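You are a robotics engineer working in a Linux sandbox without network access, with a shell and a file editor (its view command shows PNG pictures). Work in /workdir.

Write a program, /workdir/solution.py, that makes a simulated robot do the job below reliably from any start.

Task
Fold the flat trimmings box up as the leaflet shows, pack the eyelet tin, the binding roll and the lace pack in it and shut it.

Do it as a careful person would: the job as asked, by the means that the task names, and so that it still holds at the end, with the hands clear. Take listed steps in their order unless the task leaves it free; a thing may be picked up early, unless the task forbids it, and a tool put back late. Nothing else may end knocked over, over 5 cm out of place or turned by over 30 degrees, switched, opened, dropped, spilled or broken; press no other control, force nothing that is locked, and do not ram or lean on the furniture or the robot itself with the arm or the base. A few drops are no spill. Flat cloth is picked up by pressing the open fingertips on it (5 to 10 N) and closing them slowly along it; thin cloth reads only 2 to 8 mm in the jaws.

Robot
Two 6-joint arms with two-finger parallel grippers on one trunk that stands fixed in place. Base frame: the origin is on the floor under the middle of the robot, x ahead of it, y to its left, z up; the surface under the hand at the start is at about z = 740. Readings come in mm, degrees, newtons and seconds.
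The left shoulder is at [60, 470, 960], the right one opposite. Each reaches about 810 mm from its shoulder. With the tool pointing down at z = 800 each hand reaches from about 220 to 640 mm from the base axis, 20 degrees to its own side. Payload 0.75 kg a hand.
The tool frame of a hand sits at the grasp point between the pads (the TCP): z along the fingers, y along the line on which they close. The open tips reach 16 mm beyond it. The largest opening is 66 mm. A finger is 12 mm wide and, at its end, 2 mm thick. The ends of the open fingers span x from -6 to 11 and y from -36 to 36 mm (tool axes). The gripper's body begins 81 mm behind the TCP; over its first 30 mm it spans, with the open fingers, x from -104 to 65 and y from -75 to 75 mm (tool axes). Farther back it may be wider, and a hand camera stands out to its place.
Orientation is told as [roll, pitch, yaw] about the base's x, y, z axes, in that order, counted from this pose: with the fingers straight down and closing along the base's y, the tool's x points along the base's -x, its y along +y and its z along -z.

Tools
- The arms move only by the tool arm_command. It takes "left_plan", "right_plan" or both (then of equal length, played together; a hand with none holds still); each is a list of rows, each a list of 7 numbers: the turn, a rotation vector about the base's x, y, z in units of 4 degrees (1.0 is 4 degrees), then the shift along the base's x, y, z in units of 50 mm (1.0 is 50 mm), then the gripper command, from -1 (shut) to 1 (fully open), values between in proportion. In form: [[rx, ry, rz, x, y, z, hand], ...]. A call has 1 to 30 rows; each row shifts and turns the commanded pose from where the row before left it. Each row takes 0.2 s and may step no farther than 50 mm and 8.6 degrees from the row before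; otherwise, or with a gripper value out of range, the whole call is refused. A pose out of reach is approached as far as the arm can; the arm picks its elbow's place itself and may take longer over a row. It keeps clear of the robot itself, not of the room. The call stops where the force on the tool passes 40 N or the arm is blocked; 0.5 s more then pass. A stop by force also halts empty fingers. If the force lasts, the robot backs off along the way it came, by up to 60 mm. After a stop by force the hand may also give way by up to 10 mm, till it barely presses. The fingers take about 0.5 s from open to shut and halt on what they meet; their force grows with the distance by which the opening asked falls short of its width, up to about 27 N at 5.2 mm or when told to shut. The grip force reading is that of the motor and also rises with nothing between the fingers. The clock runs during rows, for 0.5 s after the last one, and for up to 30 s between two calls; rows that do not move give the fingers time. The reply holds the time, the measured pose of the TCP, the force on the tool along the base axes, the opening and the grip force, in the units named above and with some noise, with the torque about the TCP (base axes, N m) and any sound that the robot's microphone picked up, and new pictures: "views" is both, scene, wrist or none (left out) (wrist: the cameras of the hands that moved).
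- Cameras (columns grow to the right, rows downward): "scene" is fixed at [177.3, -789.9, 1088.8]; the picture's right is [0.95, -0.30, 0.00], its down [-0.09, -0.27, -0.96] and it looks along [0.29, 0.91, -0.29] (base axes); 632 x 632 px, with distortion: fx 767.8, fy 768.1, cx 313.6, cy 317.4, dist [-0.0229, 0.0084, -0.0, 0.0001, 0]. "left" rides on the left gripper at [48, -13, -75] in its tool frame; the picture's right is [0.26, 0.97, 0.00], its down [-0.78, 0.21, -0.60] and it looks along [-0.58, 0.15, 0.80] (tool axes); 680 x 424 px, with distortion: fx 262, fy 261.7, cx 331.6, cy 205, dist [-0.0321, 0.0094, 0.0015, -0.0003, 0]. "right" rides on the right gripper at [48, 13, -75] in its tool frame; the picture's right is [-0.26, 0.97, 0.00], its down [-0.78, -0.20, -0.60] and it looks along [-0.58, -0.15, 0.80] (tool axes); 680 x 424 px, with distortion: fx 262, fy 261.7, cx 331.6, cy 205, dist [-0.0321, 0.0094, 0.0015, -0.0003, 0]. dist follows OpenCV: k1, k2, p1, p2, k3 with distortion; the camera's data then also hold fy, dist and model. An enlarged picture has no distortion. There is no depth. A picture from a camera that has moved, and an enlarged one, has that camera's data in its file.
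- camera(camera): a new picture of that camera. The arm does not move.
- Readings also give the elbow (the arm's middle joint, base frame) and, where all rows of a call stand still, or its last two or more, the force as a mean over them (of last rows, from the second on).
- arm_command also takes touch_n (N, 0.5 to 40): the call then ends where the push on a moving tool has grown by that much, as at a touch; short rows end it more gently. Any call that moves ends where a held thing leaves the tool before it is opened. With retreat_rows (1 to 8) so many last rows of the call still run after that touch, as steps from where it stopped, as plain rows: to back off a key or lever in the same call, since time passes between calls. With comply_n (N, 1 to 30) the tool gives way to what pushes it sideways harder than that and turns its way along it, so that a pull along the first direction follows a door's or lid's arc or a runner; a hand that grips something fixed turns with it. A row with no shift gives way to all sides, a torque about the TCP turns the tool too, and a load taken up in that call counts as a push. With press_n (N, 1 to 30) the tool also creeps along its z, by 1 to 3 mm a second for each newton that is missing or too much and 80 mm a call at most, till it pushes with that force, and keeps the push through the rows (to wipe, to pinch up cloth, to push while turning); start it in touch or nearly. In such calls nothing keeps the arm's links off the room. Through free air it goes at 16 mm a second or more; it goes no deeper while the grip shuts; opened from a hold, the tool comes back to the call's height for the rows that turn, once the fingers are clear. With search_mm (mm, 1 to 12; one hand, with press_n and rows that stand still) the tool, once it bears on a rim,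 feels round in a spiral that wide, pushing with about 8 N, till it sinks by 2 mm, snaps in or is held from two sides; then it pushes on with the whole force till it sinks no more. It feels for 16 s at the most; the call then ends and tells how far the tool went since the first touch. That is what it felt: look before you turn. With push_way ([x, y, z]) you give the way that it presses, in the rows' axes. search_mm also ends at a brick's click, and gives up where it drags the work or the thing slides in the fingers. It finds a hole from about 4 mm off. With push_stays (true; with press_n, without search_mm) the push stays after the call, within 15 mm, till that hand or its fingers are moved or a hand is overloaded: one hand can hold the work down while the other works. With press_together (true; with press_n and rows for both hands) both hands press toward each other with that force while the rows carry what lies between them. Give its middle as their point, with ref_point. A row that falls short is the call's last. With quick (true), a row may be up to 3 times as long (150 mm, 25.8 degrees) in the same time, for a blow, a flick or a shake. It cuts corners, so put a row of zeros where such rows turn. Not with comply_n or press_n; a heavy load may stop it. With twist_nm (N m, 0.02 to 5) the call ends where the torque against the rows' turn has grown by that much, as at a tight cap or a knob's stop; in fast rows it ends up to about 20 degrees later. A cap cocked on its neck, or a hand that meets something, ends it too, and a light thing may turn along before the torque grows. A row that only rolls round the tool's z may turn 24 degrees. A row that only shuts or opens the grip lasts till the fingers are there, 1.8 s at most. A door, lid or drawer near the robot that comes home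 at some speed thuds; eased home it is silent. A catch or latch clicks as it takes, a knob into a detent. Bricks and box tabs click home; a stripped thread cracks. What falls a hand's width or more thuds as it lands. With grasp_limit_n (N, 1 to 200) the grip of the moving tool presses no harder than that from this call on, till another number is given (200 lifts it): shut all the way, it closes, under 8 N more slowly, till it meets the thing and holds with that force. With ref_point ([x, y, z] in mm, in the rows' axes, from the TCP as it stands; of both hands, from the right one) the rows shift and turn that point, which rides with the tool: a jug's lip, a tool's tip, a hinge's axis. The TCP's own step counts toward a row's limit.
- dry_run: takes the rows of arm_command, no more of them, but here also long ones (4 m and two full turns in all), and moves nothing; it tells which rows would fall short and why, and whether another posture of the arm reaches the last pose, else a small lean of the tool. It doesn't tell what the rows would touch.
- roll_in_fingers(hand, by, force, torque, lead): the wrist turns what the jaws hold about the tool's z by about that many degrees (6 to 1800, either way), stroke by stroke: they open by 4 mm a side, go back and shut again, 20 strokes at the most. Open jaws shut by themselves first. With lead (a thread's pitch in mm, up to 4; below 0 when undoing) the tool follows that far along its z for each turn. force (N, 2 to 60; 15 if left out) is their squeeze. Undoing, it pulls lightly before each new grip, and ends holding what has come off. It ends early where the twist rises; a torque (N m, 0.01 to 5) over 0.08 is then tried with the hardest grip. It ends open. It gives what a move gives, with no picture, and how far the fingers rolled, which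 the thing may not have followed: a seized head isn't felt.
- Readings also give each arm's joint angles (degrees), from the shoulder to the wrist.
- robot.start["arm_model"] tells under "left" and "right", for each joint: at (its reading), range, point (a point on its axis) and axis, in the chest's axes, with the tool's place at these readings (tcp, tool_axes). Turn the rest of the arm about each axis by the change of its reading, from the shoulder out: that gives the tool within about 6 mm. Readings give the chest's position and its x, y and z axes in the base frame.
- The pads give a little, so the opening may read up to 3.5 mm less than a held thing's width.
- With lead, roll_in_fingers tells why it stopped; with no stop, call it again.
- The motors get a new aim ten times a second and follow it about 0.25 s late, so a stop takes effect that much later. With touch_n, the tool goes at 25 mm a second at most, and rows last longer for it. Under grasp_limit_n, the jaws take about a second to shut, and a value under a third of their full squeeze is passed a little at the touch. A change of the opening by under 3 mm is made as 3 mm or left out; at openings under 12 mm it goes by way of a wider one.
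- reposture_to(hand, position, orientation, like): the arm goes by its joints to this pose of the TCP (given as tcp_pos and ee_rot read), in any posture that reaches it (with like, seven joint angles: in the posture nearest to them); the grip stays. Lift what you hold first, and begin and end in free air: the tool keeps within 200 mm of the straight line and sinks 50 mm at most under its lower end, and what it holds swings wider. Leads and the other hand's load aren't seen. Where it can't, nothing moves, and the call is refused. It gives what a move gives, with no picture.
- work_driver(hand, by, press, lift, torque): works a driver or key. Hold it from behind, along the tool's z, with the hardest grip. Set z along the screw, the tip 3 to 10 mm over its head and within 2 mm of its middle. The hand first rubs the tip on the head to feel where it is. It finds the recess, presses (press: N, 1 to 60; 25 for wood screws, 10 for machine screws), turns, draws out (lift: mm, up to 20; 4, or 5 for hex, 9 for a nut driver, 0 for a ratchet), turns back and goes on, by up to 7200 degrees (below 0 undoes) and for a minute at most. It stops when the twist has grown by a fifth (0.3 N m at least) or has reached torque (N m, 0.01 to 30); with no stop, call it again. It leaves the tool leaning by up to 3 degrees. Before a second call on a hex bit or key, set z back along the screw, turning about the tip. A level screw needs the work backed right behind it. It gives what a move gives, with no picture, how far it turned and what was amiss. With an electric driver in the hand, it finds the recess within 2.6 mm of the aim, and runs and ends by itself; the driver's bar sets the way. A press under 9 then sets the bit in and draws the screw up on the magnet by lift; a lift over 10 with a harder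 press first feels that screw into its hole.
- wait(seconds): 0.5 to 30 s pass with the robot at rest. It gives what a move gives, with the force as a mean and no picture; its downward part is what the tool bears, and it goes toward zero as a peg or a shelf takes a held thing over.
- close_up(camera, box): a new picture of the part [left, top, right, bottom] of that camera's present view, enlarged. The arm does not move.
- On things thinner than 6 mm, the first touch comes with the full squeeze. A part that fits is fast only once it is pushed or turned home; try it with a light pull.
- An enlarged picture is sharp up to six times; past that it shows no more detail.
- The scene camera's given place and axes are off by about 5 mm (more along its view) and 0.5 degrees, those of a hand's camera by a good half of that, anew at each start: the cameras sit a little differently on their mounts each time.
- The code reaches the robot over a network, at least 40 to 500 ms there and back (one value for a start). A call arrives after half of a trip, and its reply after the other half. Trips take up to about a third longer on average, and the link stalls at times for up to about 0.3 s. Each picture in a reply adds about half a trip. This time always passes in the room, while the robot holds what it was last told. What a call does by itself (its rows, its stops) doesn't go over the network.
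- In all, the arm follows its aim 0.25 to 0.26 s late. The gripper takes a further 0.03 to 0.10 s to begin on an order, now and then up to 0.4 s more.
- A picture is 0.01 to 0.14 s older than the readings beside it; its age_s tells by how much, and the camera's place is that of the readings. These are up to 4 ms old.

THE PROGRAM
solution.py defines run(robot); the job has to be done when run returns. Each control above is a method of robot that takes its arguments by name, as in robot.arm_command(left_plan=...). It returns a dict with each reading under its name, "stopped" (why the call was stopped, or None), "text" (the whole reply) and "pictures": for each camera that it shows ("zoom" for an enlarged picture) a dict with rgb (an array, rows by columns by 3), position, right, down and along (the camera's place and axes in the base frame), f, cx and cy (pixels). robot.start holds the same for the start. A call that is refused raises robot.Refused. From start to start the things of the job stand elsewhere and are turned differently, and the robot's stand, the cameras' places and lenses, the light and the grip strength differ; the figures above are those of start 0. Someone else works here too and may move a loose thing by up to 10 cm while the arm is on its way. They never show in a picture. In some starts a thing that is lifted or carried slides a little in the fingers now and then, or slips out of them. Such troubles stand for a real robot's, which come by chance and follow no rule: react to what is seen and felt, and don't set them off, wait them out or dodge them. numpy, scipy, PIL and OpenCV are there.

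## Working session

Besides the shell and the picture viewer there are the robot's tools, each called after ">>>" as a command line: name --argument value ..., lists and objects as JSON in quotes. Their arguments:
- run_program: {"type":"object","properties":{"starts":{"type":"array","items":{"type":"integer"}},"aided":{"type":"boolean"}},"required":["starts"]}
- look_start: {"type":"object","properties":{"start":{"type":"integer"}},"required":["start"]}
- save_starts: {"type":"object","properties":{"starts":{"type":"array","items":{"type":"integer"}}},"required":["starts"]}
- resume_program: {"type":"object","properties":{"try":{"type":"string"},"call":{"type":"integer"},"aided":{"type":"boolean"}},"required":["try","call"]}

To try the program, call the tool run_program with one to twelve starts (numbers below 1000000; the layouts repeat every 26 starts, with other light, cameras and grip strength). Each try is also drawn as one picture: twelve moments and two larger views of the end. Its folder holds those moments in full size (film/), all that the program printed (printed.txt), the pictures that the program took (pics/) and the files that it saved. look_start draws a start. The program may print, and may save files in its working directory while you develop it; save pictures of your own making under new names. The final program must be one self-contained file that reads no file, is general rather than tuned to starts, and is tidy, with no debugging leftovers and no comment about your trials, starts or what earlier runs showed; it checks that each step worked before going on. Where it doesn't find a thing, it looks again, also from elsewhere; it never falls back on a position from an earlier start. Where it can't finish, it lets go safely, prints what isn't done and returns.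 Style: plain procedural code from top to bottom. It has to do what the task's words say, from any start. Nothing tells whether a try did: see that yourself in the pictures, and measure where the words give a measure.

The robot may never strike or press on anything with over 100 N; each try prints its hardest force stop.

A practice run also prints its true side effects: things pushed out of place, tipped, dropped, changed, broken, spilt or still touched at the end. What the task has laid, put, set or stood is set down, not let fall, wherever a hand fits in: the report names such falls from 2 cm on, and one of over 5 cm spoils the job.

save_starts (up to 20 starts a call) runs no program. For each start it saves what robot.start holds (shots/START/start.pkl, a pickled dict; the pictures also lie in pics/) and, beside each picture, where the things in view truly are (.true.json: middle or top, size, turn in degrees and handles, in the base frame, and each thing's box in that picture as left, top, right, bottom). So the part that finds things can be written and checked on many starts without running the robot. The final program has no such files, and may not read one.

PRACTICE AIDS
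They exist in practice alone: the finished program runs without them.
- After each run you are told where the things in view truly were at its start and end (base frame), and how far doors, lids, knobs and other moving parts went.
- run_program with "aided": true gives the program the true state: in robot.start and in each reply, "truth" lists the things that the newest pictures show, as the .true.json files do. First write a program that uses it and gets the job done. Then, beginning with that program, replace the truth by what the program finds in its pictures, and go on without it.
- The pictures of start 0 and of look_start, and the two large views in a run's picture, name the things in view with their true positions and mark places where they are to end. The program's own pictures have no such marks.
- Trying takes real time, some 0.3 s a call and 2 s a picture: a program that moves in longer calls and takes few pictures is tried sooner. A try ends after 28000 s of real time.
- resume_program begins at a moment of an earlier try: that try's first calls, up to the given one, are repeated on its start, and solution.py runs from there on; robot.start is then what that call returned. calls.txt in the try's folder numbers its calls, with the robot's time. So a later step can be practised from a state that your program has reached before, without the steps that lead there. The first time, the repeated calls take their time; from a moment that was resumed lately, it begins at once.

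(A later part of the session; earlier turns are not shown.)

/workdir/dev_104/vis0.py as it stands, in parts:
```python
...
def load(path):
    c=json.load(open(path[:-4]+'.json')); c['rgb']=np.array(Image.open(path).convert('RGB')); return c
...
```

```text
truly, parts that move: flat trimmings box right lid wing turns from 90 (shut) to 0 (open) degrees: 0 at the start, 0 to 169.8 on the way, 98 at the end; flat trimmings box right back ear turns from 90 (shut) to 0 (open) degrees: 0 at the start, -17.7 to 153 on the way, 89.5 at the end; flat trimmings box lid turns from 90 (shut) to 0 (open) degrees: 0 at the start, -0.2 to 94.7 on the way, 94.7 at the end; flat trimmings box right side turns from 90 (shut) to 0 (open) degrees: 0 at the start, 0 to 142.3 on the way, 89.5 at the end; flat trimmings box back wall turns from 90 (shut) to 0 (open) degrees: -0 at the start, -0.6 to 90.7 on the way, 87.3 at the end; flat trimmings box inner wall turns from 90 (shut) to 0 (open) degrees: 0 at the start, -7.6 to 108.8 on the way, 89.7 at the end; flat trimmings box right front ear turns from 90 (shut) to 0 (open) degrees: -0 at the start, -17.7 to 152.2 on the way, 89.5 at the end; flat trimmings box wall top turns from 90 (shut) to 0 (open) degrees: -0 at the start, -0 to 97.9 on the way, 89.3 at the end
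put the eyelet tin aside: stopped in row 2 (left hand): the force on the tool passed its limit at 40 N (the readings are from after the stop); the commanded pose is now the measured one
put the eyelet tin aside: stopped in row 2 (left hand): the force on the tool passed its limit at 40 N (the readings are from after the stop); the commanded pose is now the measured one
The box is folded, packed and shut.

start 37: the program ran to its end; ended at 1624 s after 814 calls; force stops 2, the hardest at 40 N; side effects: none; picture: runs/104_start37/film.png
truly, at the start (base frame, mm): flat trimmings box middle [432.0, -6.0, 741.0], turned -155.0 degrees; eyelet tin middle [339.0, 248.0, 748.0], turned -1.0 degrees; flat trimmings box inside top [433.0, -8.0, 743.0], turned -155.0 degrees; binding roll middle [578.0, 341.0, 748.0], turned -50.0 degrees; lace pack middle [563.0, -360.0, 748.0], turned -56.0 degrees; flat trimmings box right side middle [329.0, -54.0, 741.0], turned to 0.0 degrees (shut 90.0, open 0.0); flat trimmings box right back ear middle [367.0, -136.0, 741.0], turned to 0.0 degrees (shut 90.0, open 0.0); flat trimmings box right front ear middle [290.0, 30.0, 741.0], turned to -0.0 degrees (shut 90.0, open 0.0); flat trimmings box right lid wing middle [413.0, -212.0, 741.0], turned to 0.0 degrees (shut 90.0, open 0.0); flat trimmings box back wall middle [470.0, -89.0, 741.0], turned to -0.0 degrees (shut 90.0, open 0.0); flat trimmings box front wall middle [394.0, 76.0, 741.0], turned to -0.0 degrees (shut 90.0, open 0.0); flat trimmings box wall top middle [383.0, 98.0, 741.0], turned to -0.0 degrees (shut 90.0, open 0.0); flat trimmings box inner wall middle [373.0, 121.0, 741.0], turned to 0.0 degrees (shut 90.0, open 0.0); flat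 trimmings box lid middle [506.0, -166.0, 741.0], turned to 0.0 degrees (shut 90.0, open 0.0); flat trimmings box left side middle [534.0, 41.0, 741.0], turned to 0.0 degrees (shut 90.0, open 0.0); flat trimmings box left back ear middle [572.0, -41.0, 741.0], turned to 0.0 degrees (shut 90.0, open 0.0)
truly, at the end (base frame, mm): flat trimmings box middle [424.0, 35.0, 741.0], turned 153.0 degrees; eyelet tin middle [461.0, 29.0, 751.0], turned 2.0 degrees; flat trimmings box inside top [424.0, 33.0, 743.0], turned 153.0 degrees; binding roll middle [402.0, 69.0, 751.0], turned -47.0 degrees; lace pack middle [415.0, 3.0, 751.0], turned -27.0 degrees; flat trimmings box right front ear middle [397.0, 123.0, 763.0], turned to 89.5 degrees (shut 90.0, open 0.0); flat trimmings box wall top middle [455.0, 94.0, 785.0], turned to 88.8 degrees (shut 90.0, open 0.0); flat trimmings box left back ear middle [454.0, -55.0, 763.0], turned to 89.4 degrees (shut 90.0, open 0.0); flat trimmings box back wall middle [392.0, -27.0, 763.0], turned to 87.2 degrees (shut 90.0, open 0.0); flat trimmings box front wall middle [456.0, 97.0, 763.0], turned to 89.3 degrees (shut 90.0, open 0.0); flat trimmings box inner wall middle [453.0, 90.0, 764.0], turned to 90.3 degrees (shut 90.0, open 0.0); flat trimmings box lid flap middle [451.0, 86.0, 764.0], turned to 85.3 degrees (shut 90.0, open 0.0); flat trimmings box right side middle [343.0, 77.0, 763.0], turned to 89.4 degrees (shut 90.0, open 0.0); flat trimmings box lid middle [421.0, 29.0, 783.0], turned to 94.3 degrees (shut 90.0, open 0.0); flat trimmings box right lid wing middle [347.0, 70.0, 767.0], turned to 97.3 degrees (shut 90.0, open 0.0); flat trimmings box left lid wing middle [498.0, -9.0, 767.0], turned to 94.5 degrees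 (shut 90.0, open 0.0)
truly, parts that move: flat trimmings box right side turns from 90 (shut) to 0 (open) degrees: 0 at the start, 0 to 142.2 on the way, 89.4 at the end; flat trimmings box right back ear turns from 90 (shut) to 0 (open) degrees: 0 at the start, -17.1 to 151.7 on the way, 89.4 at the end; flat trimmings box right front ear turns from 90 (shut) to 0 (open) degrees: -0 at the start, -17.1 to 150.6 on the way, 89.5 at the end; flat trimmings box right lid wing turns from 90 (shut) to 0 (open) degrees: 0 at the start, 0 to 168.8 on the way, 97.3 at the end; flat trimmings box back wall turns from 90 (shut) to 0 (open) degrees: -0 at the start, -0.5 to 90.7 on the way, 87.2 at the end; flat trimmings box front wall turns from 90 (shut) to 0 (open) degrees: -0 at the start, -0.2 to 91 on the way, 89.3 at the end; flat trimmings box wall top turns from 90 (shut) to 0 (open) degrees: -0 at the start, -0 to 115.9 on the way, 88.8 at the end; flat trimmings box inner wall turns from 90 (shut) to 0 (open) degrees: 0 at the start, -6.9 to 108.6 on the way, 90.3 at the end
lock the front wall: stopped in row 2 (left hand): the force on the tool passed its limit at 40 N (the readings are from after the stop); the commanded pose is now the measured one
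lock the front wall: stopped in row 1 (left hand): the force on the tool passed its limit at 40 N (the readings are from after the stop); the commanded pose is now the measured one
The box is folded, packed and shut.

start 38: the program ran to its end; ended at 769 s after 368 calls; force stops 1, the hardest at 40 N; side effects: trim box inner is still touched; picture: runs/104_start38/film.png
truly, at the start (base frame, mm): flat trimmings box middle [473.0, -41.0, 741.0], turned 16.0 degrees; eyelet tin middle [585.0, 226.0, 748.0], turned 68.0 degrees; flat trimmings box inside top [472.0, -40.0, 743.0], turned 16.0 degrees; binding roll middle [534.0, 325.0, 748.0], turned -151.0 degrees; lace pack middle [640.0, -329.0, 748.0], turned 112.0 degrees; flat trimmings box left lid wing middle [326.0, 104.0, 741.0], turned to 0.0 degrees (shut 90.0, open 0.0); flat trimmings box lid flap middle [404.0, 207.0, 741.0], turned to 0.0 degrees (shut 90.0, open 0.0); flat trimmings box lid middle [426.0, 129.0, 741.0], turned to 0.0 degrees (shut 90.0, open 0.0); flat trimmings box left back ear middle [340.0, 16.0, 741.0], turned to 0.0 degrees (shut 90.0, open 0.0); flat trimmings box back wall middle [448.0, 46.0, 741.0], turned to -0.0 degrees (shut 90.0, open 0.0); flat trimmings box right lid wing middle [524.0, 159.0, 741.0], turned to 0.0 degrees (shut 90.0, open 0.0); flat trimmings box left side middle [364.0, -71.0, 741.0], turned to 0.0 degrees (shut 90.0, open 0.0); flat trimmings box left front ear middle [389.0, -161.0, 741.0], turned to -0.0 degrees (shut 90.0, open 0.0); flat trimmings box right back ear middle [557.0, 76.0, 741.0], turned to 0.0 degrees (shut 90.0, open 0.0); flat trimmings box front wall middle [497.0, -129.0, 741.0], turned to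 -0.0 degrees (shut 90.0, open 0.0); flat trimmings box right side middle [582.0, -11.0, 741.0], turned to 0.0 degrees (shut 90.0, open 0.0)
truly, at the end (base frame, mm): flat trimmings box middle [390.0, -56.0, 929.0], turned -31.0 degrees; eyelet tin middle [585.0, 226.0, 748.0], turned 68.0 degrees; flat trimmings box inside top [391.0, -54.0, 929.0], turned -31.0 degrees; binding roll middle [534.0, 325.0, 748.0], turned -151.0 degrees; lace pack middle [640.0, -329.0, 748.0], turned 112.0 degrees; flat trimmings box wall top middle [363.0, -132.0, 1011.0], turned to 38.6 degrees (shut 90.0, open 0.0); flat trimmings box inner wall middle [369.0, -132.0, 1035.0], turned to 12.0 degrees (shut 90.0, open 0.0); flat trimmings box front wall middle [367.0, -117.0, 992.0], turned to 2.9 degrees (shut 90.0, open 0.0); flat trimmings box right front ear middle [442.0, -124.0, 980.0], turned to 85.0 degrees (shut 90.0, open 0.0); flat trimmings box left front ear middle [328.0, -55.0, 1006.0], turned to 86.5 degrees (shut 90.0, open 0.0); flat trimmings box right side middle [479.0, -93.0, 925.0], turned to 81.0 degrees (shut 90.0, open 0.0); flat trimmings box left side middle [321.0, 3.0, 963.0], turned to 82.8 degrees (shut 90.0, open 0.0); flat trimmings box right back ear middle [478.0, -32.0, 885.0], turned to 82.4 degrees (shut 90.0, open 0.0); flat trimmings box left lid wing middle [352.0, 123.0, 834.0], turned to -1.4 degrees (shut 90.0, open 0.0); flat trimmings box left back ear middle [360.0, 40.0, 913.0], turned to 82.4 degrees (shut 90.0, open 0.0); flat trimmings box back wall middle [413.0, 7.0, 868.0], turned to 3.0 degrees (shut 90.0, open 0.0)
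truly, parts that move: flat trimmings box left lid wing turns from 90 (shut) to 0 (open) degrees: 0 at the start, -1.4 to 0.3 on the way, -1.4 at the end; flat trimmings box lid flap turns from 90 (shut) to 0 (open) degrees: 0 at the start, 0 to 1.8 on the way, 1.8 at the end; flat trimmings box lid turns from 90 (shut) to 0 (open) degrees: 0 at the start, -0.1 to 3.9 on the way, 2.8 at the end; flat trimmings box left back ear turns from 90 (shut) to 0 (open) degrees: 0 at the start, -18 to 149.7 on the way, 82.4 at the end; flat trimmings box back wall turns from 90 (shut) to 0 (open) degrees: -0 at the start, -0.3 to 4 on the way, 3 at the end; flat trimmings box right lid wing turns from 90 (shut) to 0 (open) degrees: 0 at the start, 0 to 0.3 on the way, 0.2 at the end; flat trimmings box left side turns from 90 (shut) to 0 (open) degrees: 0 at the start, 0 to 142.4 on the way, 82.8 at the end; flat trimmings box left front ear turns from 90 (shut) to 0 (open) degrees: -0 at the start, -18 to 152.7 on the way, 86.5 at the end
lock the front wall: stopped in row 3 (right hand): the force on the tool passed its limit at 40 N (the readings are from after the stop); the commanded pose is now the measured one
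Stopped: the box can't be made out. Not done: the front wall, the lid's flaps, the back wall, packing, shutting.

start 40: the program ran to its end; ended at 1829 s after 899 calls; force stops 1, the hardest at 45 N; side effects: none; picture: runs/104_start40/film.png
truly, at the start (base frame, mm): flat trimmings box middle [480.0, -144.0, 741.0], turned 19.0 degrees; eyelet tin middle [595.0, 287.0, 748.0], turned -75.0 degrees; flat trimmings box inside top [479.0, -143.0, 743.0], turned 19.0 degrees; binding roll middle [502.0, 170.0, 748.0], turned -160.0 degrees; lace pack middle [572.0, -345.0, 748.0], turned -153.0 degrees; flat trimmings box lid flap middle [396.0, 99.0, 741.0], turned to 0.0 degrees (shut 90.0, open 0.0); flat trimmings box left lid wing middle [324.0, -9.0, 741.0], turned to 0.0 degrees (shut 90.0, open 0.0); flat trimmings box lid middle [422.0, 22.0, 741.0], turned to 0.0 degrees (shut 90.0, open 0.0); flat trimmings box left side middle [373.0, -181.0, 741.0], turned to 0.0 degrees (shut 90.0, open 0.0); flat trimmings box left back ear middle [344.0, -96.0, 741.0], turned to 0.0 degrees (shut 90.0, open 0.0); flat trimmings box right lid wing middle [519.0, 58.0, 741.0], turned to 0.0 degrees (shut 90.0, open 0.0); flat trimmings box left front ear middle [403.0, -269.0, 741.0], turned to -0.0 degrees (shut 90.0, open 0.0); flat trimmings box back wall middle [450.0, -59.0, 741.0], turned to -0.0 degrees (shut 90.0, open 0.0); flat trimmings box right back ear middle [557.0, -22.0, 741.0], turned to 0.0 degrees (shut 90.0, open 0.0); flat trimmings box front wall middle [509.0, -230.0, 741.0], turned to -0.0 degrees (shut 90.0, open 0.0); flat trimmings box wall top middle [517.0, -254.0, 741.0], turned to -0.0 degrees (shut 90.0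, open 0.0)
truly, at the end (base frame, mm): flat trimmings box middle [401.0, -15.0, 741.0], turned 32.0 degrees; eyelet tin middle [595.0, 287.0, 748.0], turned -75.0 degrees; flat trimmings box inside top [400.0, -13.0, 743.0], turned 32.0 degrees; binding roll middle [477.0, 293.0, 748.0], turned -160.0 degrees; lace pack middle [572.0, -345.0, 748.0], turned -153.0 degrees; flat trimmings box lid flap middle [281.0, 174.0, 833.0], turned to 52.2 degrees (shut 90.0, open 0.0); flat trimmings box right lid wing middle [387.0, 167.0, 798.0], turned to 95.8 degrees (shut 90.0, open 0.0); flat trimmings box left front ear middle [382.0, -105.0, 763.0], turned to 89.5 degrees (shut 90.0, open 0.0); flat trimmings box wall top middle [437.0, -71.0, 785.0], turned to 86.5 degrees (shut 90.0, open 0.0); flat trimmings box lid middle [312.0, 126.0, 783.0], turned to 18.0 degrees (shut 90.0, open 0.0); flat trimmings box left side middle [324.0, -64.0, 763.0], turned to 88.9 degrees (shut 90.0, open 0.0); flat trimmings box front wall middle [439.0, -73.0, 763.0], turned to 89.3 degrees (shut 90.0, open 0.0); flat trimmings box inner wall middle [435.0, -67.0, 764.0], turned to 92.5 degrees (shut 90.0, open 0.0); flat trimmings box left lid wing middle [244.0, 76.0, 798.0], turned to 100.4 degrees (shut 90.0, open 0.0); flat trimmings box left back ear middle [307.0, 7.0, 763.0], turned to 82.7 degrees (shut 90.0, open 0.0); flat trimmings box right back ear middle [422.0, 79.0, 763.0], turned to 83.9 degrees (shut 90.0, open 0.0)
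truly, parts that move: flat trimmings box lid flap turns from 90 (shut) to 0 (open) degrees: 0 at the start, 0 to 118.2 on the way, 52.2 at the end; flat trimmings box left lid wing turns from 90 (shut) to 0 (open) degrees: 0 at the start, 0 to 172 on the way, 100.4 at the end; flat trimmings box lid turns from 90 (shut) to 0 (open) degrees: 0 at the start, -0.1 to 55.6 on the way, 18 at the end; flat trimmings box left side turns from 90 (shut) to 0 (open) degrees: 0 at the start, 0 to 143.1 on the way, 88.9 at the end; flat trimmings box left back ear turns from 90 (shut) to 0 (open) degrees: 0 at the start, -20.1 to 143.2 on the way, 82.7 at the end; flat trimmings box right lid wing turns from 90 (shut) to 0 (open) degrees: 0 at the start, 0 to 162.3 on the way, 95.8 at the end; flat trimmings box left front ear turns from 90 (shut) to 0 (open) degrees: -0 at the start, -20.1 to 152 on the way, 89.5 at the end; flat trimmings box back wall turns from 90 (shut) to 0 (open) degrees: -0 at the start, -0.5 to 37.5 on the way, 12.4 at the end
lock the front wall: stopped in row 2 (right hand): the arm was blocked; the commanded pose is now the measured one
lock the front wall: stopped in row 2 (right hand): the force on the tool passed its limit at 45 N (the readings are from after the stop); the commanded pose is now the measured one
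fold the far front ear in: the panel doesn't give way
fold the far front ear in: the panel doesn't give way
fold the far front ear in: the panel doesn't give way
fold the far front ear in: the panel doesn't give way
fold the far front ear in: the panel doesn't give way
lock the front wall: could not fold the far front ear in
fold the far front ear in: the panel doesn't give way
fold the far front ear in: the panel doesn't give way
Stopped: could not raise the back wall. Not done: the back wall, packing, shutting.

start 41: the program ran to its end; ended at 1512 s after 775 calls; force stops 0; side effects: none; picture: runs/104_start41/film.png
truly, at the start (base frame, mm): flat trimmings box middle [474.0, -16.0, 741.0], turned -10.0 degrees; eyelet tin middle [379.0, 342.0, 748.0], turned -113.0 degrees; flat trimmings box inside top [475.0, -15.0, 743.0], turned -10.0 degrees; binding roll middle [629.0, 287.0, 748.0], turned 77.0 degrees; lace pack middle [426.0, -299.0, 748.0], turned 54.0 degrees; flat trimmings box left front ear middle [348.0, -89.0, 741.0], turned to -0.0 degrees (shut 90.0, open 0.0); flat trimmings box left side middle [363.0, 2.0, 741.0], turned to 0.0 degrees (shut 90.0, open 0.0); flat trimmings box wall top middle [455.0, -130.0, 741.0], turned to -0.0 degrees (shut 90.0, open 0.0); flat trimmings box front wall middle [459.0, -106.0, 741.0], turned to -0.0 degrees (shut 90.0, open 0.0); flat trimmings box inner wall middle [451.0, -154.0, 741.0], turned to 0.0 degrees (shut 90.0, open 0.0); flat trimmings box left lid wing middle [402.0, 177.0, 741.0], turned to 0.0 degrees (shut 90.0, open 0.0); flat trimmings box left back ear middle [378.0, 91.0, 741.0], turned to 0.0 degrees (shut 90.0, open 0.0); flat trimmings box lid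 middle [504.0, 158.0, 741.0], turned to 0.0 degrees (shut 90.0, open 0.0); flat trimmings box back wall middle [489.0, 73.0, 741.0], turned to -0.0 degrees (shut 90.0, open 0.0); flat trimmings box right front ear middle [570.0, -127.0, 741.0], turned to -0.0 degrees (shut 90.0, open 0.0); flat trimmings box lid flap middle [517.0, 238.0, 741.0], turned to 0.0 degrees (shut 90.0, open 0.0)
truly, at the end (base frame, mm): flat trimmings box middle [410.0, -43.0, 741.0], turned 27.0 degrees; flat trimmings box inside top [409.0, -41.0, 743.0], turned 27.0 degrees; binding roll middle [370.0, -38.0, 751.0], turned 60.0 degrees; flat trimmings box left front ear middle [382.0, -130.0, 763.0], turned to 89.5 degrees (shut 90.0, open 0.0); flat trimmings box wall top middle [440.0, -102.0, 785.0], turned to 84.7 degrees (shut 90.0, open 0.0); flat trimmings box right back ear middle [440.0, 47.0, 763.0], turned to 89.5 degrees (shut 90.0, open 0.0); flat trimmings box back wall middle [378.0, 20.0, 763.0], turned to 87.3 degrees (shut 90.0, open 0.0); flat trimmings box front wall middle [441.0, -105.0, 763.0], turned to 89.3 degrees (shut 90.0, open 0.0); flat trimmings box inner wall middle [438.0, -98.0, 764.0], turned to 94.3 degrees (shut 90.0, open 0.0); flat trimmings box lid flap middle [436.0, -94.0, 763.0], turned to 84.7 degrees (shut 90.0, open 0.0); flat trimmings box left side middle [328.0, -84.0, 763.0], turned to 89.5 degrees (shut 90.0, open 0.0); flat trimmings box left lid wing middle [332.0, -76.0, 766.0], turned to 97.3 degrees (shut 90.0, open 0.0); flat trimmings box lid middle [407.0, -36.0, 782.0], turned to 94.8 degrees (shut 90.0, open 0.0); flat trimmings box right lid wing middle [484.0, 0.0, 766.0], turned to 94.9 degrees (shut 90.0, open 0.0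); flat trimmings box right side middle [492.0, -1.0, 763.0], turned to 89.5 degrees (shut 90.0, open 0.0)
truly, parts that move: flat trimmings box left front ear turns from 90 (shut) to 0 (open) degrees: -0 at the start, -23.6 to 153.9 on the way, 89.5 at the end; flat trimmings box left side turns from 90 (shut) to 0 (open) degrees: 0 at the start, 0 to 144.5 on the way, 89.5 at the end; flat trimmings box wall top turns from 90 (shut) to 0 (open) degrees: -0 at the start, -0 to 106.1 on the way, 84.7 at the end; flat trimmings box front wall turns from 90 (shut) to 0 (open) degrees: -0 at the start, -0.1 to 91 on the way, 89.3 at the end; flat trimmings box inner wall turns from 90 (shut) to 0 (open) degrees: 0 at the start, -4.6 to 109.9 on the way, 94.3 at the end; flat trimmings box left lid wing turns from 90 (shut) to 0 (open) degrees: 0 at the start, 0 to 169 on the way, 97.3 at the end; flat trimmings box left back ear turns from 90 (shut) to 0 (open) degrees: 0 at the start, -23.6 to 148.3 on the way, 89.5 at the end; flat trimmings box lid turns from 90 (shut) to 0 (open) degrees: 0 at the start, -0.4 to 94.8 on the way, 94.8 at the end
The box is folded, packed and shut.
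```

```bash
cd /workdir/runs; for i in 27 28 30 37 38; do echo "--- $i"; awk '/== lock/{f=1} /== (move|fold the near wing)/{if(f&&0)exit} /near wing up/{exit} f' 104_start$i/log.txt | cut -c1-120 | grep -v "pinch\|dragged" | awk '/STOP/{print prev3; print prev2; print prev; print; next} /see|==|choose|travel/{print} {prev3=prev2; prev2=prev; prev=$0}' | head -24; done
```

```text
--- 27
396 == lock the front wall
411 see agree 0.88 [399.1 22.1 -204. ] [0.1 -0.9 0. ] wt=13/2 iw=-1/14
411 == lock the front wall
417 l [-1 -2 -5] [ 5 -161 15] err [5 -8 2] g 0.0
418 l [-2 -5 -3] [ 2 -161 15] err [ 2 -17 -6] g 0.0
419 l [-2 -5 -2] [ 5 -160 15] err [ 5 -24 -2] g 0.0
420 STOP stopped in row 2 (right hand): the force on the tool passed its limit at 40 N (the readings are from after the 
431 see agree 0.88 [398.6 21.1 -204.2] [0.6 -1.9 0.8] wt=12/1 iw=-1/12
431 == lock the front wall
452 see agree 0.90 [398.1 19.6 -204.3] [0.1 -1.4 0.7] wt=42/46 iw=30
452 == lock the front wall
465 see agree 0.85 [399.5 20.5 -204.3] [0.5 -1.5 0.7] fw=39 wt=28/38 iw=19/5
465 == lock the front wall
498 see agree 0.86 [399.9 20.3 -204.4] [0.9 -1.7 0.6] fw=88 wt=74/83 iw=92/96 ns=89 nfe=84/90 fs=89 ffe=84/90
--- 28
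376 == lock the front wall
391 see agree 0.85 [395.3 21.9 156.2] [-0.7 3.9 0.2] wt=10 iw=-4/1
391 == lock the front wall
406 see agree 0.83 [393.4 20.3 156.1] [-0.6 3.3 1.1] iw=0
406 == lock the front wall
427 see agree 0.78 [393. 19.5 156.2] [-1. 3.5 1.2] wt=40/54 iw=19/5
427 == lock the front wall
440 see agree 0.80 [392.4 18.7 156.2] [-0.6 3.7 0.2] fw=37 wt=33/45 iw=15/2
440 == lock the front wall
453 l [0 -1 -6] [ 5 -74 28] [ 5 -40 44] err [5 2 10] g 37.6
454 l [0 0 -6] [ 6 -75 31] [ 6 -40 43] err [6 4 15] g 37.5
455 l [0 0 -6] [ 8 -77 35] [ 8 -37 42] err [8 7 20] g 40.6
456 STOP stopped in row 1 (left hand): the force on the tool passed its limit at 40 N (the readings are from after the s
467 see agree 0.80 [392.4 18.2 156.2] [-0.6 3.2 1.2] fw=47 wt=40/54 iw=22/5 ffe=82/86
467 == lock the front wall
498 see agree 0.83 [392.1 17.8 156.1] [-0.9 3.8 1.1] fw=89 wt=88 iw=92 nfe=85/90 fs=89 ffe=92
--- 30
337 == lock the front wall
352 see agree 0.89 [400.6 20. -204.3] [9.6 3. -0.3] wt=12/8 iw=0/5
352 == lock the front wall
373 see agree 0.86 [400. 19.2 -204.3] [10. 2.2 -0.3] wt=42/59 iw=28/12
373 == lock the front wall
386 see agree 0.79 [398.5 17.8 -204.2] [9.5 2.8 -0.2] fw=38 wt=33/45 iw=15/2
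386 == lock the front wall
398 l [-1 -1 -2] [ 3 -75 26] [ 3 -44 46] err [3 -1 5] g 37.2
399 l [-1 -1 -6] [ 5 -76 27] [ 5 -42 43] err [5 0 10] g 37.6
400 l [0 -1 -6] [ 6 -77 32] [ 6 -41 43] err [6 2 16] g 37.2
401 STOP stopped in row 2 (left hand): the force on the tool passed its limit at 40 N (the readings are from after the s
412 see agree 0.84 [399.1 17.1 -204.3] [10.1 2.1 0.7] fw=46 wt=42/58 iw=24/5
412 == lock the front wall
443 see agree 0.84 [399.9 15.5 -205. ] [9.9 2.5 0. ] fw=88 wt=87/84 iw=91/96 ns=88 nfe=85/90 fs=89 ffe=93
--- 37
356 == lock the front wall
371 see agree 0.85 [401. 18.6 -204. ] [-1. -2.4 -1. ] wt=13
371 == lock the front wall
392 see agree 0.84 [400.9 18. -204.2] [-1.1 -2. -0.2] wt=41/62 iw=27/5
392 == lock the front wall
405 see agree 0.82 [400.2 17.8 -203.9] [-1.8 -2.2 -0.9] fw=37 wt=35/48 iw=15/-1
405 == lock the front wall
417 l [-1 -1 -3] [ 5 -77 28] [ 5 -46 48] err [5 -2 6] g 37.2
418 l [-1 -1 -6] [ 6 -76 29] [ 7 -42 44] err [6 1 11] g 37.6
419 l [0 -1 -6] [ 8 -76 33] [ 8 -40 44] err [8 3 16] g 37.2
420 STOP stopped in row 2 (left hand): the force on the tool passed its limit at 40 N (the readings are from after the s
431 see agree 0.72 [400.6 17.8 -204. ] [-1.4 -2.2 0. ] fw=47 wt=30/61 iw=17/2
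431 == lock the front wall
444 l [0 -1 -6] [ 4 -75 28] [ 4 -41 44] err [4 1 10] g 37.6
445 l [0 0 -6] [ 6 -75 32] [ 6 -40 43] err [6 4 16] g 37.2
446 l [0 0 -6] [ 8 -78 36] [ 7 -39 42] err [7 5 21] g 40.4
447 STOP stopped in row 1 (left hand): the force on the tool passed its limit at 40 N (the readings are from after the s
458 see agree 0.84 [400.7 17.2 -204. ] [-1.3 -2.8 -0. ] wt=39/61 iw=30/4
458 == lock the front wall
489 see agree 0.81 [401.6 17.7 -204. ] [-1.4 -2.3 -0. ] fw=89 wt=88 iw=92 ns=89 nfe=85/90 fs=90 ffe=85/90
--- 38
299 == lock the front wall
312 see agree 0.86 [396.5 -20.4 23.5] [-4.5 -2.4 -0.5] wt=1/6 iw=2
312 == lock the front wall
325 see agree 0.87 [395.9 -20.2 23.5] [-4.1 -3.2 -0.5] wt=12 iw=-0/8
325 == lock the front wall
337 r [-1 2 0] [ 0 -122 16] err [0 -2 -4] g 0.0
338 r [-1 2 2] [ 0 -120 17] err [0 -4 -6] g 0.0
339 r [-1 2 5] [ 0 -118 17] err [0 -2 -5] g 0.0
341 STOP stopped in row 3 (right hand): the force on the tool passed its limit at 40 N (the readings are from after the 
```

```bash
cd /workdir/runs; awk '$1>=325' 104_start38/log.txt | cut -c1-150 | head -24; grep -E "^(33[0-9]|34[0-9]) " 104_start38/force.txt; echo; for i in 27 28 30 31 32 33 35 36 37 38 40 41; do echo -n "$i: "; grep "bent.*side" 104_start$i/log.txt | cut -d' ' -f3- | tr '\n' ';'; python3 - <<EOF
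import pickle,glob,re
L=open('104_start$i/log.txt').read().split('\n')
n=[l.split()[0] for l in L if '== lock' in l][0]
v,est,T=pickle.load(open(f'104_start$i/views{n}.pkl','rb'))
print({k[19:]:t['now'] for k,t in T.items() if 'side' in k and 'now' in t or 'front ear' in k}, {k:round(est[k][0]) for k in ('near side','far side')})
EOF
done
```

```text
325 see agree 0.87 [395.9 -20.2 23.5] [-4.1 -3.2 -0.5] wt=12 iw=-0/8
325 == lock the front wall
330 r [0 1 0] [ 1 -165 3] err [1 -6 0] g 0.0
331 r [0 1 1] [ -1 -154 12] err [-1 -1 -1] g 0.0
332 r [-1 2 1] [ -1 -150 19] err [-1 -6 -2] g 0.0
333 r [-1 2 -1] [ 4 -142 22] err [4 -5 5] g 0.0
334 r [-1 2 -2] [ 0 -124 17] err [0 4 3] g 0.0
335 r [-1 2 -2] [ 0 -124 16] err [0 1 1] g 0.0
336 r [-1 2 -2] [ 0 -122 15] err [0 0 -2] g 0.0
337 r [-1 2 0] [ 0 -122 16] err [0 -2 -4] g 0.0
338 r [-1 2 2] [ 0 -120 17] err [0 -4 -6] g 0.0
339 r [-1 2 5] [ 0 -118 17] err [0 -2 -5] g 0.0
341 STOP stopped in row 3 (right hand): the force on the tool passed its limit at 40 N (the readings are from after the stop); the commanded pose is n
341 TROUBLE stopped in row 3 (right hand): the force on the tool passed its limit at 40 N (the readings are from after the stop); the commanded pose i
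352 doubts (front wall wall top back wall near side near front ear far side far back ear far front ear far wing)
352 BAD agree 0.06 [313.9 64.4 -17.5] [-27.1 122.4 -32.5] fw=80/1 wt=0/28 iw=92/9 bw=103/3 ns=68/83 nfe=104/87 fs=106/81 fbe=108/83 ffe=112/85 fwg=56/
358 doubts (front wall wall top back wall near side near front ear far side far back ear far wing)
358 BAD agree 0.04 [358.7 153.2 50.2] [43.7 79.2 32.2] fw=89/4 wt=88/45 iw=92/14 bw=-2/4 l=-1/4 ns=83 nfe=85 fs=82 fbe=82 ffe=84 fwg=-1
363 doubts (front wall wall top back wall flap near side near back ear near front ear far side far back ear far front ear far wing)
363 BAD agree 0.06 [379.3 113. 20.5] [-21.7 121. -0.5] fw=66/4 wt=0/40 iw=92/13 bw=103/4 ns=44/83 nbe=4/83 nfe=56/87 fs=56/81 ffe=80 fwg=47/0
368 doubts (front wall wall top inner wall flap near back ear near front ear near wing far side far back ear far front ear far wing)
368 BAD agree 0.07 [439.1 105.4 -13.6] [49.1 161.4 17.4] fw=48/3 wt=26/39 iw=15 bw=-0 ns=78/83 nbe=83 nfe=85 fs=82 ffe=84 fwg=-1
368 GAVE UP the box can't be made out
330 right 8.0 2.0 -7.0 12.0 3.0 -7.0 14 107
331 right 5.0 0.0 -9.0 13.0 3.0 -12.0 18 108
332 right 7.0 -4.0 -9.0 14.0 3.0 -12.0 19 108
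333 right -5.0 -12.0 7.0 -10.0 -10.0 9.0 17 108
334 right -2.0 -10.0 6.0 -9.0 -12.0 10.0 18 108
335 right 0.0 -10.0 3.0 -7.0 -12.0 6.0 15 108
336 right 10.0 -12.0 -8.0 7.0 -8.0 -8.0 14 108
337 right 18.0 -4.0 -14.0 17.0 -3.0 -9.0 19 108
338 right 17.0 -6.0 -13.0 17.0 -3.0 -9.0 19 108
339 right 17.0 -4.0 -16.0 15.0 -3.0 -12.0 19 108
340 right -1.0 14.0 -11.0 7.0 3.0 -10.0 18 108
341 right 1.0 -2.0 -1.0 0.0 0.0 -8.0 17 109
342 left 9.0 -16.0 -7.0 13.0 -22.0 -8.0 32 70
343 left 0.0 -1.0 -8.0 1.0 -1.0 -8.0 8 62
345 left 10.0 -5.0 -0.0 13.0 -5.0 1.0 28 111
346 right 8.0 5.0 -9.0 13.0 5.0 -9.0 17 113
347 right 1.0 1.0 -6.0 -0.0 0.0 -9.0 9 109
349 right 4.0 0.0 -4.0 0.0 0.0 -8.0 11 104

27: far side 3.6 8.1 137.6;near side 6.0 15.0 143.9;{'right side': 85.7, 'right front ear': 84.3, 'left front ear': 87.2, 'left side': 0.0} {'near side': 85, 'far side': 82}
28: far side 3.5 8.0 138.0;near side 5.1 14.1 143.8;{'right front ear': 86.8, 'left front ear': 86.3, 'left side': 0.0, 'right side': 84.7} {'near side': 84, 'far side': 82}
30: far side 3.6 5.1 137.0;near side 8.1 17.1 143.2;{'left front ear': 84.3, 'right side': 84.7, 'right front ear': 86.5, 'left side': 0.0} {'near side': 84, 'far side': 81}
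31: far side 3.8 8.3 138.4;near side 4.7 13.7 143.7;{'right side': 85.4, 'right front ear': 87.2, 'left front ear': 86.6, 'left side': 0.0} {'near side': 85, 'far side': 83}
32: far side 4.0 10.0 137.2;near side 2.7 4.2 143.9;{'right side': 83.6, 'left front ear': 83.2, 'right front ear': 86.4, 'left side': 0.0} {'near side': 83, 'far side': 85}
33: far side 2.7 2.7 138.0;near side 3.9 12.9 143.2;{'left side': 84.0, 'left front ear': 86.3, 'right front ear': 84.6, 'right side': 0.0} {'near side': 84, 'far side': 83}
35: far side 3.9 8.4 137.8;near side 4.2 8.7 143.1;{'right front ear': 86.7, 'left front ear': 87.0, 'right side': 84.9, 'left side': 0.0} {'near side': 85, 'far side': 83}
36: far side 4.0 10.0 138.0;near side 3.5 8.0 143.4;{'right side': 84.4, 'right front ear': 88.7, 'left front ear': 87.0, 'left side': 0.0} {'near side': 84, 'far side': 84}
37: far side 3.6 9.6 139.3;near side 4.3 13.3 143.4;{'right side': 84.5, 'right front ear': 87.1, 'left side': 0.0, 'left front ear': 84.5} {'near side': 84, 'far side': 84}
38: far side 4.0 7.0 137.3;near side 4.2 5.7 143.8;{'left side': 83.0, 'left front ear': 86.8, 'right side': 0.0, 'right front ear': 85.3} {'near side': 83, 'far side': 82}
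40: far side 2.6 2.6 137.9;near side 3.5 6.5 143.0;{'left side': 84.2, 'left front ear': 87.5, 'right front ear': 85.9, 'right side': 0.0} {'near side': 83, 'far side': 81}
41: far side 3.5 6.5 137.8;near side 5.8 13.3 143.3;{'left front ear': 88.7, 'left side': 85.6, 'right front ear': 85.5, 'right side': 0.0} {'near side': 85, 'far side': 81}
```

View /workdir/runs/104_start38/film.png

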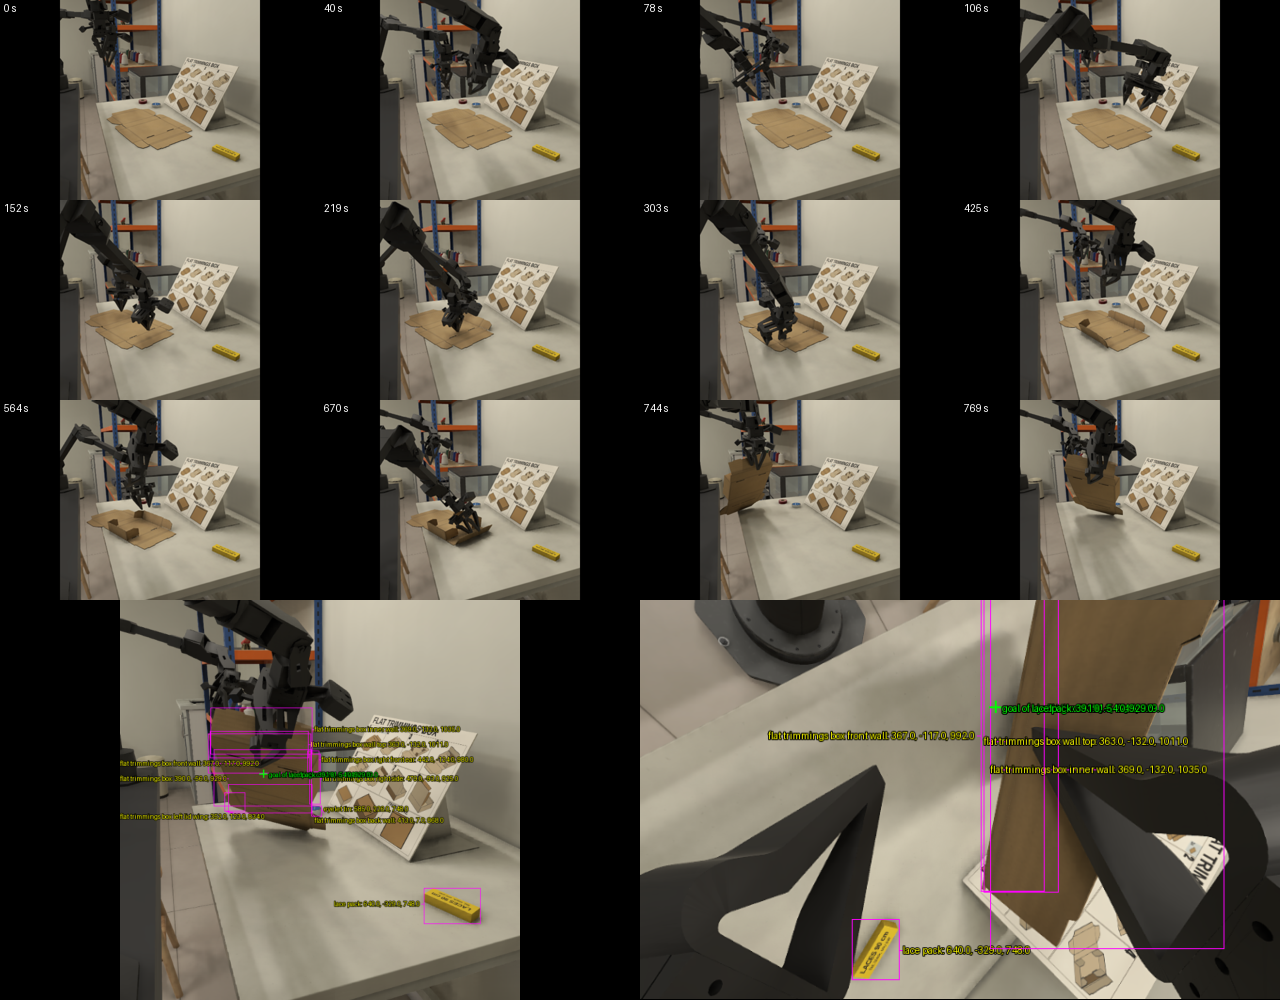

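```bash
cd /workdir/runs; awk '/== lock/{f=1} f' 104_start40/log.txt | cut -c1-170 | awk '{ if ($2=="r"||$2=="l") {if (n<34) print; n++} else print }' | grep -v "choose\|ear 20\|hold_for" | head -100
```

```text
350 == lock the front wall
359 lift right 20 1 table 1.6 level 1.3 edge 1.6 behind 12.9
360 gap -0.7 7.8
365 see agree 0.86 [401.4 -22.3 24.2] [1.4 0.7 0.2] wt=11
365 == lock the front wall
370 r [-1 2 -1] [ 2 -171 4] err [ 2 -12 2] g 0.0
371 r [-1 2 -1] [ 1 -159 11] err [1 -5 -1] g 0.0
372 r [-2 4 0] [ 1 -155 19] err [ 1 -11 -1] g 0.0
373 r [-2 5 -1] [ 2 -154 19] err [ 2 -18 2] g 0.0
374 STOP stopped in row 2 (right hand): the arm was blocked; the commanded pose is now the measured one ()
374 TROUBLE stopped in row 2 (right hand): the arm was blocked; the commanded pose is now the measured one
385 see agree 0.85 [395.5 -15.6 23.6] [1.5 0.4 -0.4]
385 == lock the front wall
390 r [-1 1 -1] [ 1 -168 4] err [ 1 -10 1] g 0.0
391 r [-1 2 0] [ 1 -157 10] err [1 -4 -2] g 0.0
392 r [-1 3 1] [ 1 -154 18] err [ 1 -10 -2] g 0.0
393 r [-2 5 0] [ 3 -151 20] err [ 3 -14 3] g 0.0
394 r [-2 4 -3] [ 2 -121 19] err [2 8 6] g 0.0
395 r [-2 4 -2] [ -1 -120 16] err [-1 4 0] g 0.0
396 r [-1 3 -2] [ -2 -119 16] err [-2 4 -1] g 0.0
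397 r [-1 1 -1] [ -5 -109 18] err [-5 11 -2] g 0.0
398 r [0 0 2] [ -5 -109 18] err [-5 8 -4] g 0.0
399 r [0 -1 3] [ -4 -107 20] err [-4 9 -2] g 0.0
406 see agree 0.85 [394.4 -13. 23.5] [1.4 1. -0.5] wt=40/63 iw=27/5
406 == lock the front wall
412 r top [ 0 -71 72] [ 0 -73 72] err [0 -4 -1] g 2.2
419 see agree 0.82 [395. -13.4 23.5] [2. 1.6 -0.5] fw=40 wt=29/48 iw=17/-1
419 == lock the front wall
424 r [0 0 1] [ -1 -111 49] [ -1 -143 17] err [-1 -2 -1] g 46.1
425 r [0 0 0] [ 0 -94 59] [ -1 -126 26] err [0 1 1] g 45.9
426 r [0 0 1] [-1 -78 61] [ -1 -110 29] err [-1 1 -1] g 45.9
427 r [0 0 1] [-1 -69 62] [ -1 -101 30] err [-1 0 0] g 45.8
428 r [0 0 2] [-1 -58 57] [-1 -88 27] err [-1 1 -2] g 42.8
429 r [0 0 1] [ 0 -54 55] [ 0 -84 29] err [0 -3 1] g 40.0
430 r [0 0 0] [ 1 -47 50] [ 0 -76 28] err [1 -1 2] g 37.2
431 r [0 1 -2] [ 3 -44 46] [ 2 -76 26] err [2 -1 5] g 37.5
432 r [0 1 -6] [ 5 -42 45] [ 5 -75 30] err [5 1 12] g 35.8
433 STOP stopped in row 2 (right hand): the force on the tool passed its limit at 45 N (the readings are from after the stop); the commanded pose is now the measured one 
433 TROUBLE stopped in row 2 (right hand): the force on the tool passed its limit at 45 N (the readings are from after the stop); the commanded pose is now the measured o
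444 doubts (front wall wall top inner wall near front ear far front ear)
444 see agree 0.78 [375.3 17.6 22.1] [1.3 1.6 0.1] fw=54 wt=-4/62 iw=67/2 nfe=84/88 ffe=59/86
444 == lock the front wall
444 == fold the far front ear in
447 == move the box
459 see agree 0.81 [401.6 -21. 24. ] [1.6 1. -0. ] fw=55/51 wt=-5/61 iw=66/2 ffe=61/86
459 ear -20 15 -1 (15 -1)
467 r 58 0.9 [ 64 -105 14] err [3 -5 -1] g 0.0
468 r 72 1.7 [57 -95 16] err [4 -6 1] g 0.0
469 r 72 2.1 [54 -92 15] err [1 -3 0] g 0.0
470 r 86 2.6 [51 -79 16] err [3 -4 1] g 0.0
471 r 100 4.0 [53 -77 15] err [ 5 -15 0] g 0.0
472 r 100 4.0 [54 -75 15] err [ 6 -13 0] g 0.0
473 r 100 4.0 [53 -75 15] err [ 5 -13 0] g 0.0
473 TROUBLE the panel doesn't give way
480 see agree 0.80 [405.2 -14.5 23.3] [2.2 1.5 -0.7] fw=56/52 wt=-5/60 iw=65/1 nfe=83/88 ffe=56/86
480 == fold the far front ear in
480 ear -20 8 1 (15 -1)
489 r 53.8 0.8 [ 68 -109 13] err [2 -4 -2] g 0.0
490 r 67.8 1.6 [ 59 -102 17] err [3 -7 2] g 0.0
491 r 67.8 2.2 [ 58 -100 17] err [2 -5 2] g 0.0
495 TROUBLE the panel doesn't give way
503 see agree 0.82 [405. -10.3 22.6] [2. 1.7 -0.4] fw=56/52 wt=-5/59 iw=65/1 nfe=83/88 ffe=59/86
503 == fold the far front ear in
503 ear -25 8 1 (15 -1)
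517 TROUBLE the panel doesn't give way
525 see agree 0.83 [404.4 -4.1 22.2] [1.4 1.9 0.2] fw=56/52 wt=-5/59 iw=64/1 nfe=84/88 ffe=58/86
525 == fold the far front ear in
525 ear -25 8 -1 (15 -1)
539 TROUBLE the panel doesn't give way
546 see agree 0.83 [401.7 -1.6 21.6] [1.7 1.4 -0.4] fw=56/52 wt=-5/59 iw=64/1 nfe=84/88 ffe=62/86
546 == fold the far front ear in
546 ear -30 8 1 (15 1)
562 TROUBLE the panel doesn't give way
570 see agree 0.83 [404.3 5.7 20.7] [2.3 1.7 -0.3] fw=56/52 wt=-4/59 iw=64/1 ffe=60/86
570 TROUBLE could not fold the far front ear in
573 see agree 0.82 [404.3 5.7 20.7] [2.3 1.7 -0.3] wt=-4/59 iw=64/1 ffe=60/86
573 == lock the front wall
573 == fold the far front ear in
576 == move the box
589 see agree 0.82 [398. -24.2 24. ] [2. 0.8 0. ] fw=56/52 wt=-5/59 iw=63/1 ffe=61/86
589 ear -20 8 -1 (25 -1)
601 TROUBLE the panel doesn't give way
608 see agree 0.78 [396.4 -19.1 24.1] [1.4 1.9 0.1] fw=60/52 wt=-6/59 iw=61/1 nfe=84/88 fbe=80/68 ffe=59/86
608 == fold the far front ear in
608 ear -20 15 -1 (15 -1)
620 TROUBLE the panel doesn't give way
627 see agree 0.79 [399.1 -14.2 23.3] [2.1 1.8 0.3] fw=60/52 wt=-5/59 iw=61/1 nfe=84/88 fbe=70 ffe=80/86
660 doubts (near front ear)
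660 see agree 0.87 [398.7 -12.6 23.5] [1.7 1.4 -0.5] fw=87 wt=70/86 iw=92 ns=88 nfe=79/90 fs=88 ffe=79/90
660 == fold the near wing up
663 == move the box
676 see agree 0.88 [531.1 -47. 33.2] [2.1 1. 0.2]
685 lift left 10 1 table 0.5 level 1.8 edge -0.2 behind 12.8
686 gap 1.8 8.4
691 see agree 0.85 [532.2 -45.2 32.9] [2.2 0.8 -0.1] nwg=20
691 == fold the near wing up
716 bent near wing 2.6 2.6 165.5
725 see agree 0.87 [532.5 -45.1 32.9] [1.5 0.9 -0.1] nwg=99
725 == fold the far wing up
732 lift left 10 1 table 0.1 level 2.3 edge -1.9 behind 9.7
```

```bash
cd /workdir/runs; awk '/== raise the back/{f=1} f' 104_start28/log.txt | cut -c1-170 | head -24; echo; awk '/== shut/{f=1} f' 104_start31/log.txt | cut -c1-170 | head -34; echo; for i in 27 30 31 32 33 35 36 37 41; do echo -n "$i: "; awk '/== raise the back/{f=1} /== pack/{exit} f' 104_start$i/log.txt | grep see | sed 's/.*\] //' | tr '\n' ';'; echo; done
```

```text
676 == raise the back wall
678 choose (-1 20 1) 3.5
690 see agree 0.80 [417.7 27.9 149.9] [-1.3 3.9 0.9] bw=16 l=4/0 fl=53/58
690 == raise the back wall
702 see agree 0.84 [417.9 31. 149.5] [-1.1 4. 0.5] bw=37
705 == pack the lace pack
705 grasp lace pack (20 -14 -1 -30.9 59.5) 3.1
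705 grasp lace pack (20 -14 -1 -30.9 59.5) 3.1
707 hover lace pack [398.6 -319.1 -144.9] [408.2 -312.9 -148.6] (406.0 -317.0 748.0)
707 grasp lace pack (20 -14 -1 -34.6 59.5) 3.0
709 hover lace pack [408.2 -312.9 -148.6] [408.3 -312.8 -148.9] (406.0 -317.0 748.0)
717 took lace pack 30.0 [-0.6 0.4 -0.9]
727 set lace pack 28.6 [5.4 5.6 12.1]
728 STOP stopped in row 2 (right hand): the force on the tool passed its limit at 40 N (the readings are from after the stop); the commanded pose is now the measured one 
728 TROUBLE stopped in row 2 (right hand): the force on the tool passed its limit at 40 N (the readings are from after the stop); the commanded pose is now the measured o
740 see agree 0.79 [419.6 53. 150.3] [-1.4 4. 0.3] bw=20 fl=54/58
740 == pack the lace pack
740 grasp lace pack (10 0 1 61.2 60.3) 3.9
740 grasp lace pack (10 0 1 61.2 60.3) 3.9
742 hover lace pack [405.6 13. 151.2] None (399.0 -5.0 768.0)
746 grasp lace pack (10 0 1 60.2 60.3) 3.8
748 hover lace pack [406.5 12. 150.2] None (399.0 -5.0 768.0)
752 grasp lace pack (10 0 1 60.3 60.3) 3.8
754 hover lace pack [406.3 12.1 150.3] None (399.0 -5.0 768.0)

781 == shut the lid
790 r swing [ 0 111 136] [ 0 150 97] err [0 0 -2] g 55.2
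791 r swing [ 1 70 114] [ 1 116 68] err [1 0 -1] g 65.1
793 r swing [-1 57 94] [-1 102 48] err [-1 0 0] g 64.9
794 r swing [-1 43 88] [0 91 44] err [0 1 0] g 64.9
795 r swing [0 27 82] [0 80 45] err [0 1 0] g 64.9
797 r swing [2 17 74] [2 72 41] err [2 0 2] g 64.5
803 see agree 0.84 [431.7 35.9 -210.1] [-6.3 -1.1 -0.1] bw=91 l=65 nbe=86/90 fbe=82/90
809 l 52.1 0.4 [ 0 -73 85] [ 0 -47 111] err [0 1 1] g 37.0
810 l 64.1 0.7 [ 0 -71 80] [ 0 -45 106] err [0 0 1] g 37.0
811 l 76.1 1.2 [ 2 -68 76] [ 2 -42 102] err [2 0 1] g 37.2
812 l 88.1 1.8 [ 1 -65 72] [ 1 -39 99] err [1 -1 1] g 37.2
813 l 100.1 1.6 [ 0 -54 71] [-1 -28 97] err [-1 4 1] g 37.2
814 l 112.1 1.6 [ 1 -51 71] [ 1 -24 97] err [1 2 3] g 37.2
815 l 122 2.1 [ 1 -50 70] [ 1 -24 97] err [1 -2 2] g 37.2
816 l down 69.1 [ 3 -48 72] [ 3 -30 91] err [3 -3 6] g 26.0
817 l down 72.9 [ 5 -51 68] [ 5 -32 86] err [5 -4 9] g 25.7
818 l down 76.6 [ 5 -53 61] [ 5 -35 80] err [5 -6 10] g 26.2
819 l off flap 30 [ 4 -59 63] [ 4 -32 78] err [-1 3 -2] g 31.0
820 l off flap 15 [ 4 -72 68] [ 4 -32 79] err [-1 3 -1] g 41.1
821 l off flap -3 [ 4 -84 80] [ 4 -34 78] err [-1 1 -2] g 50.2
824 l pressed [ 6 -83 54] [ 6 -33 52] err [1 2 4] g 49.9
832 doubts (flap)
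832 see agree 0.81 [426.2 25. -208. ] [-5.8 -1. 0. ] bw=54 l=53 fl=25/21
832 == shut the lid
840 r swing [0 74 60] [-1 99 34] err [0 0 0] g 36.1
841 r swing [0 54 57] [0 80 32] err [0 -1 -1] g 36.1
843 r swing [1 36 65] [1 77 35] err [1 0 0] g 50.6
845 r swing [3 17 71] [3 74 38] err [3 1 -1] g 65.1
851 see agree 0.87 [430.1 35.7 -208. ] [-5.9 -1.3 -0. ] bw=85 l=68 fl=21 nbe=85/89 fbe=85/89
856 l 20.5 0.1 [-1 -69 106] [-1 -43 132] err [-1 0 -1] g 37.0
857 l 32.5 0.0 [-1 -70 100] [-1 -44 126] err [-1 -1 -1] g 37.0
858 l 44.5 0.4 [ 1 -71 95] [ 0 -45 122] err [0 -2 0] g 37.0
859 l 56.5 1.0 [ 1 -70 90] [ 1 -44 116] err [1 -4 -1] g 37.0

27: bw=17 fl=57;bw=38;
30: bw=19 fl=54/58;bw=38;
31: bw=17 fl=57;bw=38;
32: bw=18 fl=62/58;bw=38 fl=56;
33: bw=21 fl=65/58;bw=39 fl=57;
35: bw=17;bw=39 fl=57;
36: bw=20 fl=59;bw=39;
37: bw=19 fl=55;bw=38 fl=54/58;
41: bw=18 fl=54/58;bw=37;
```

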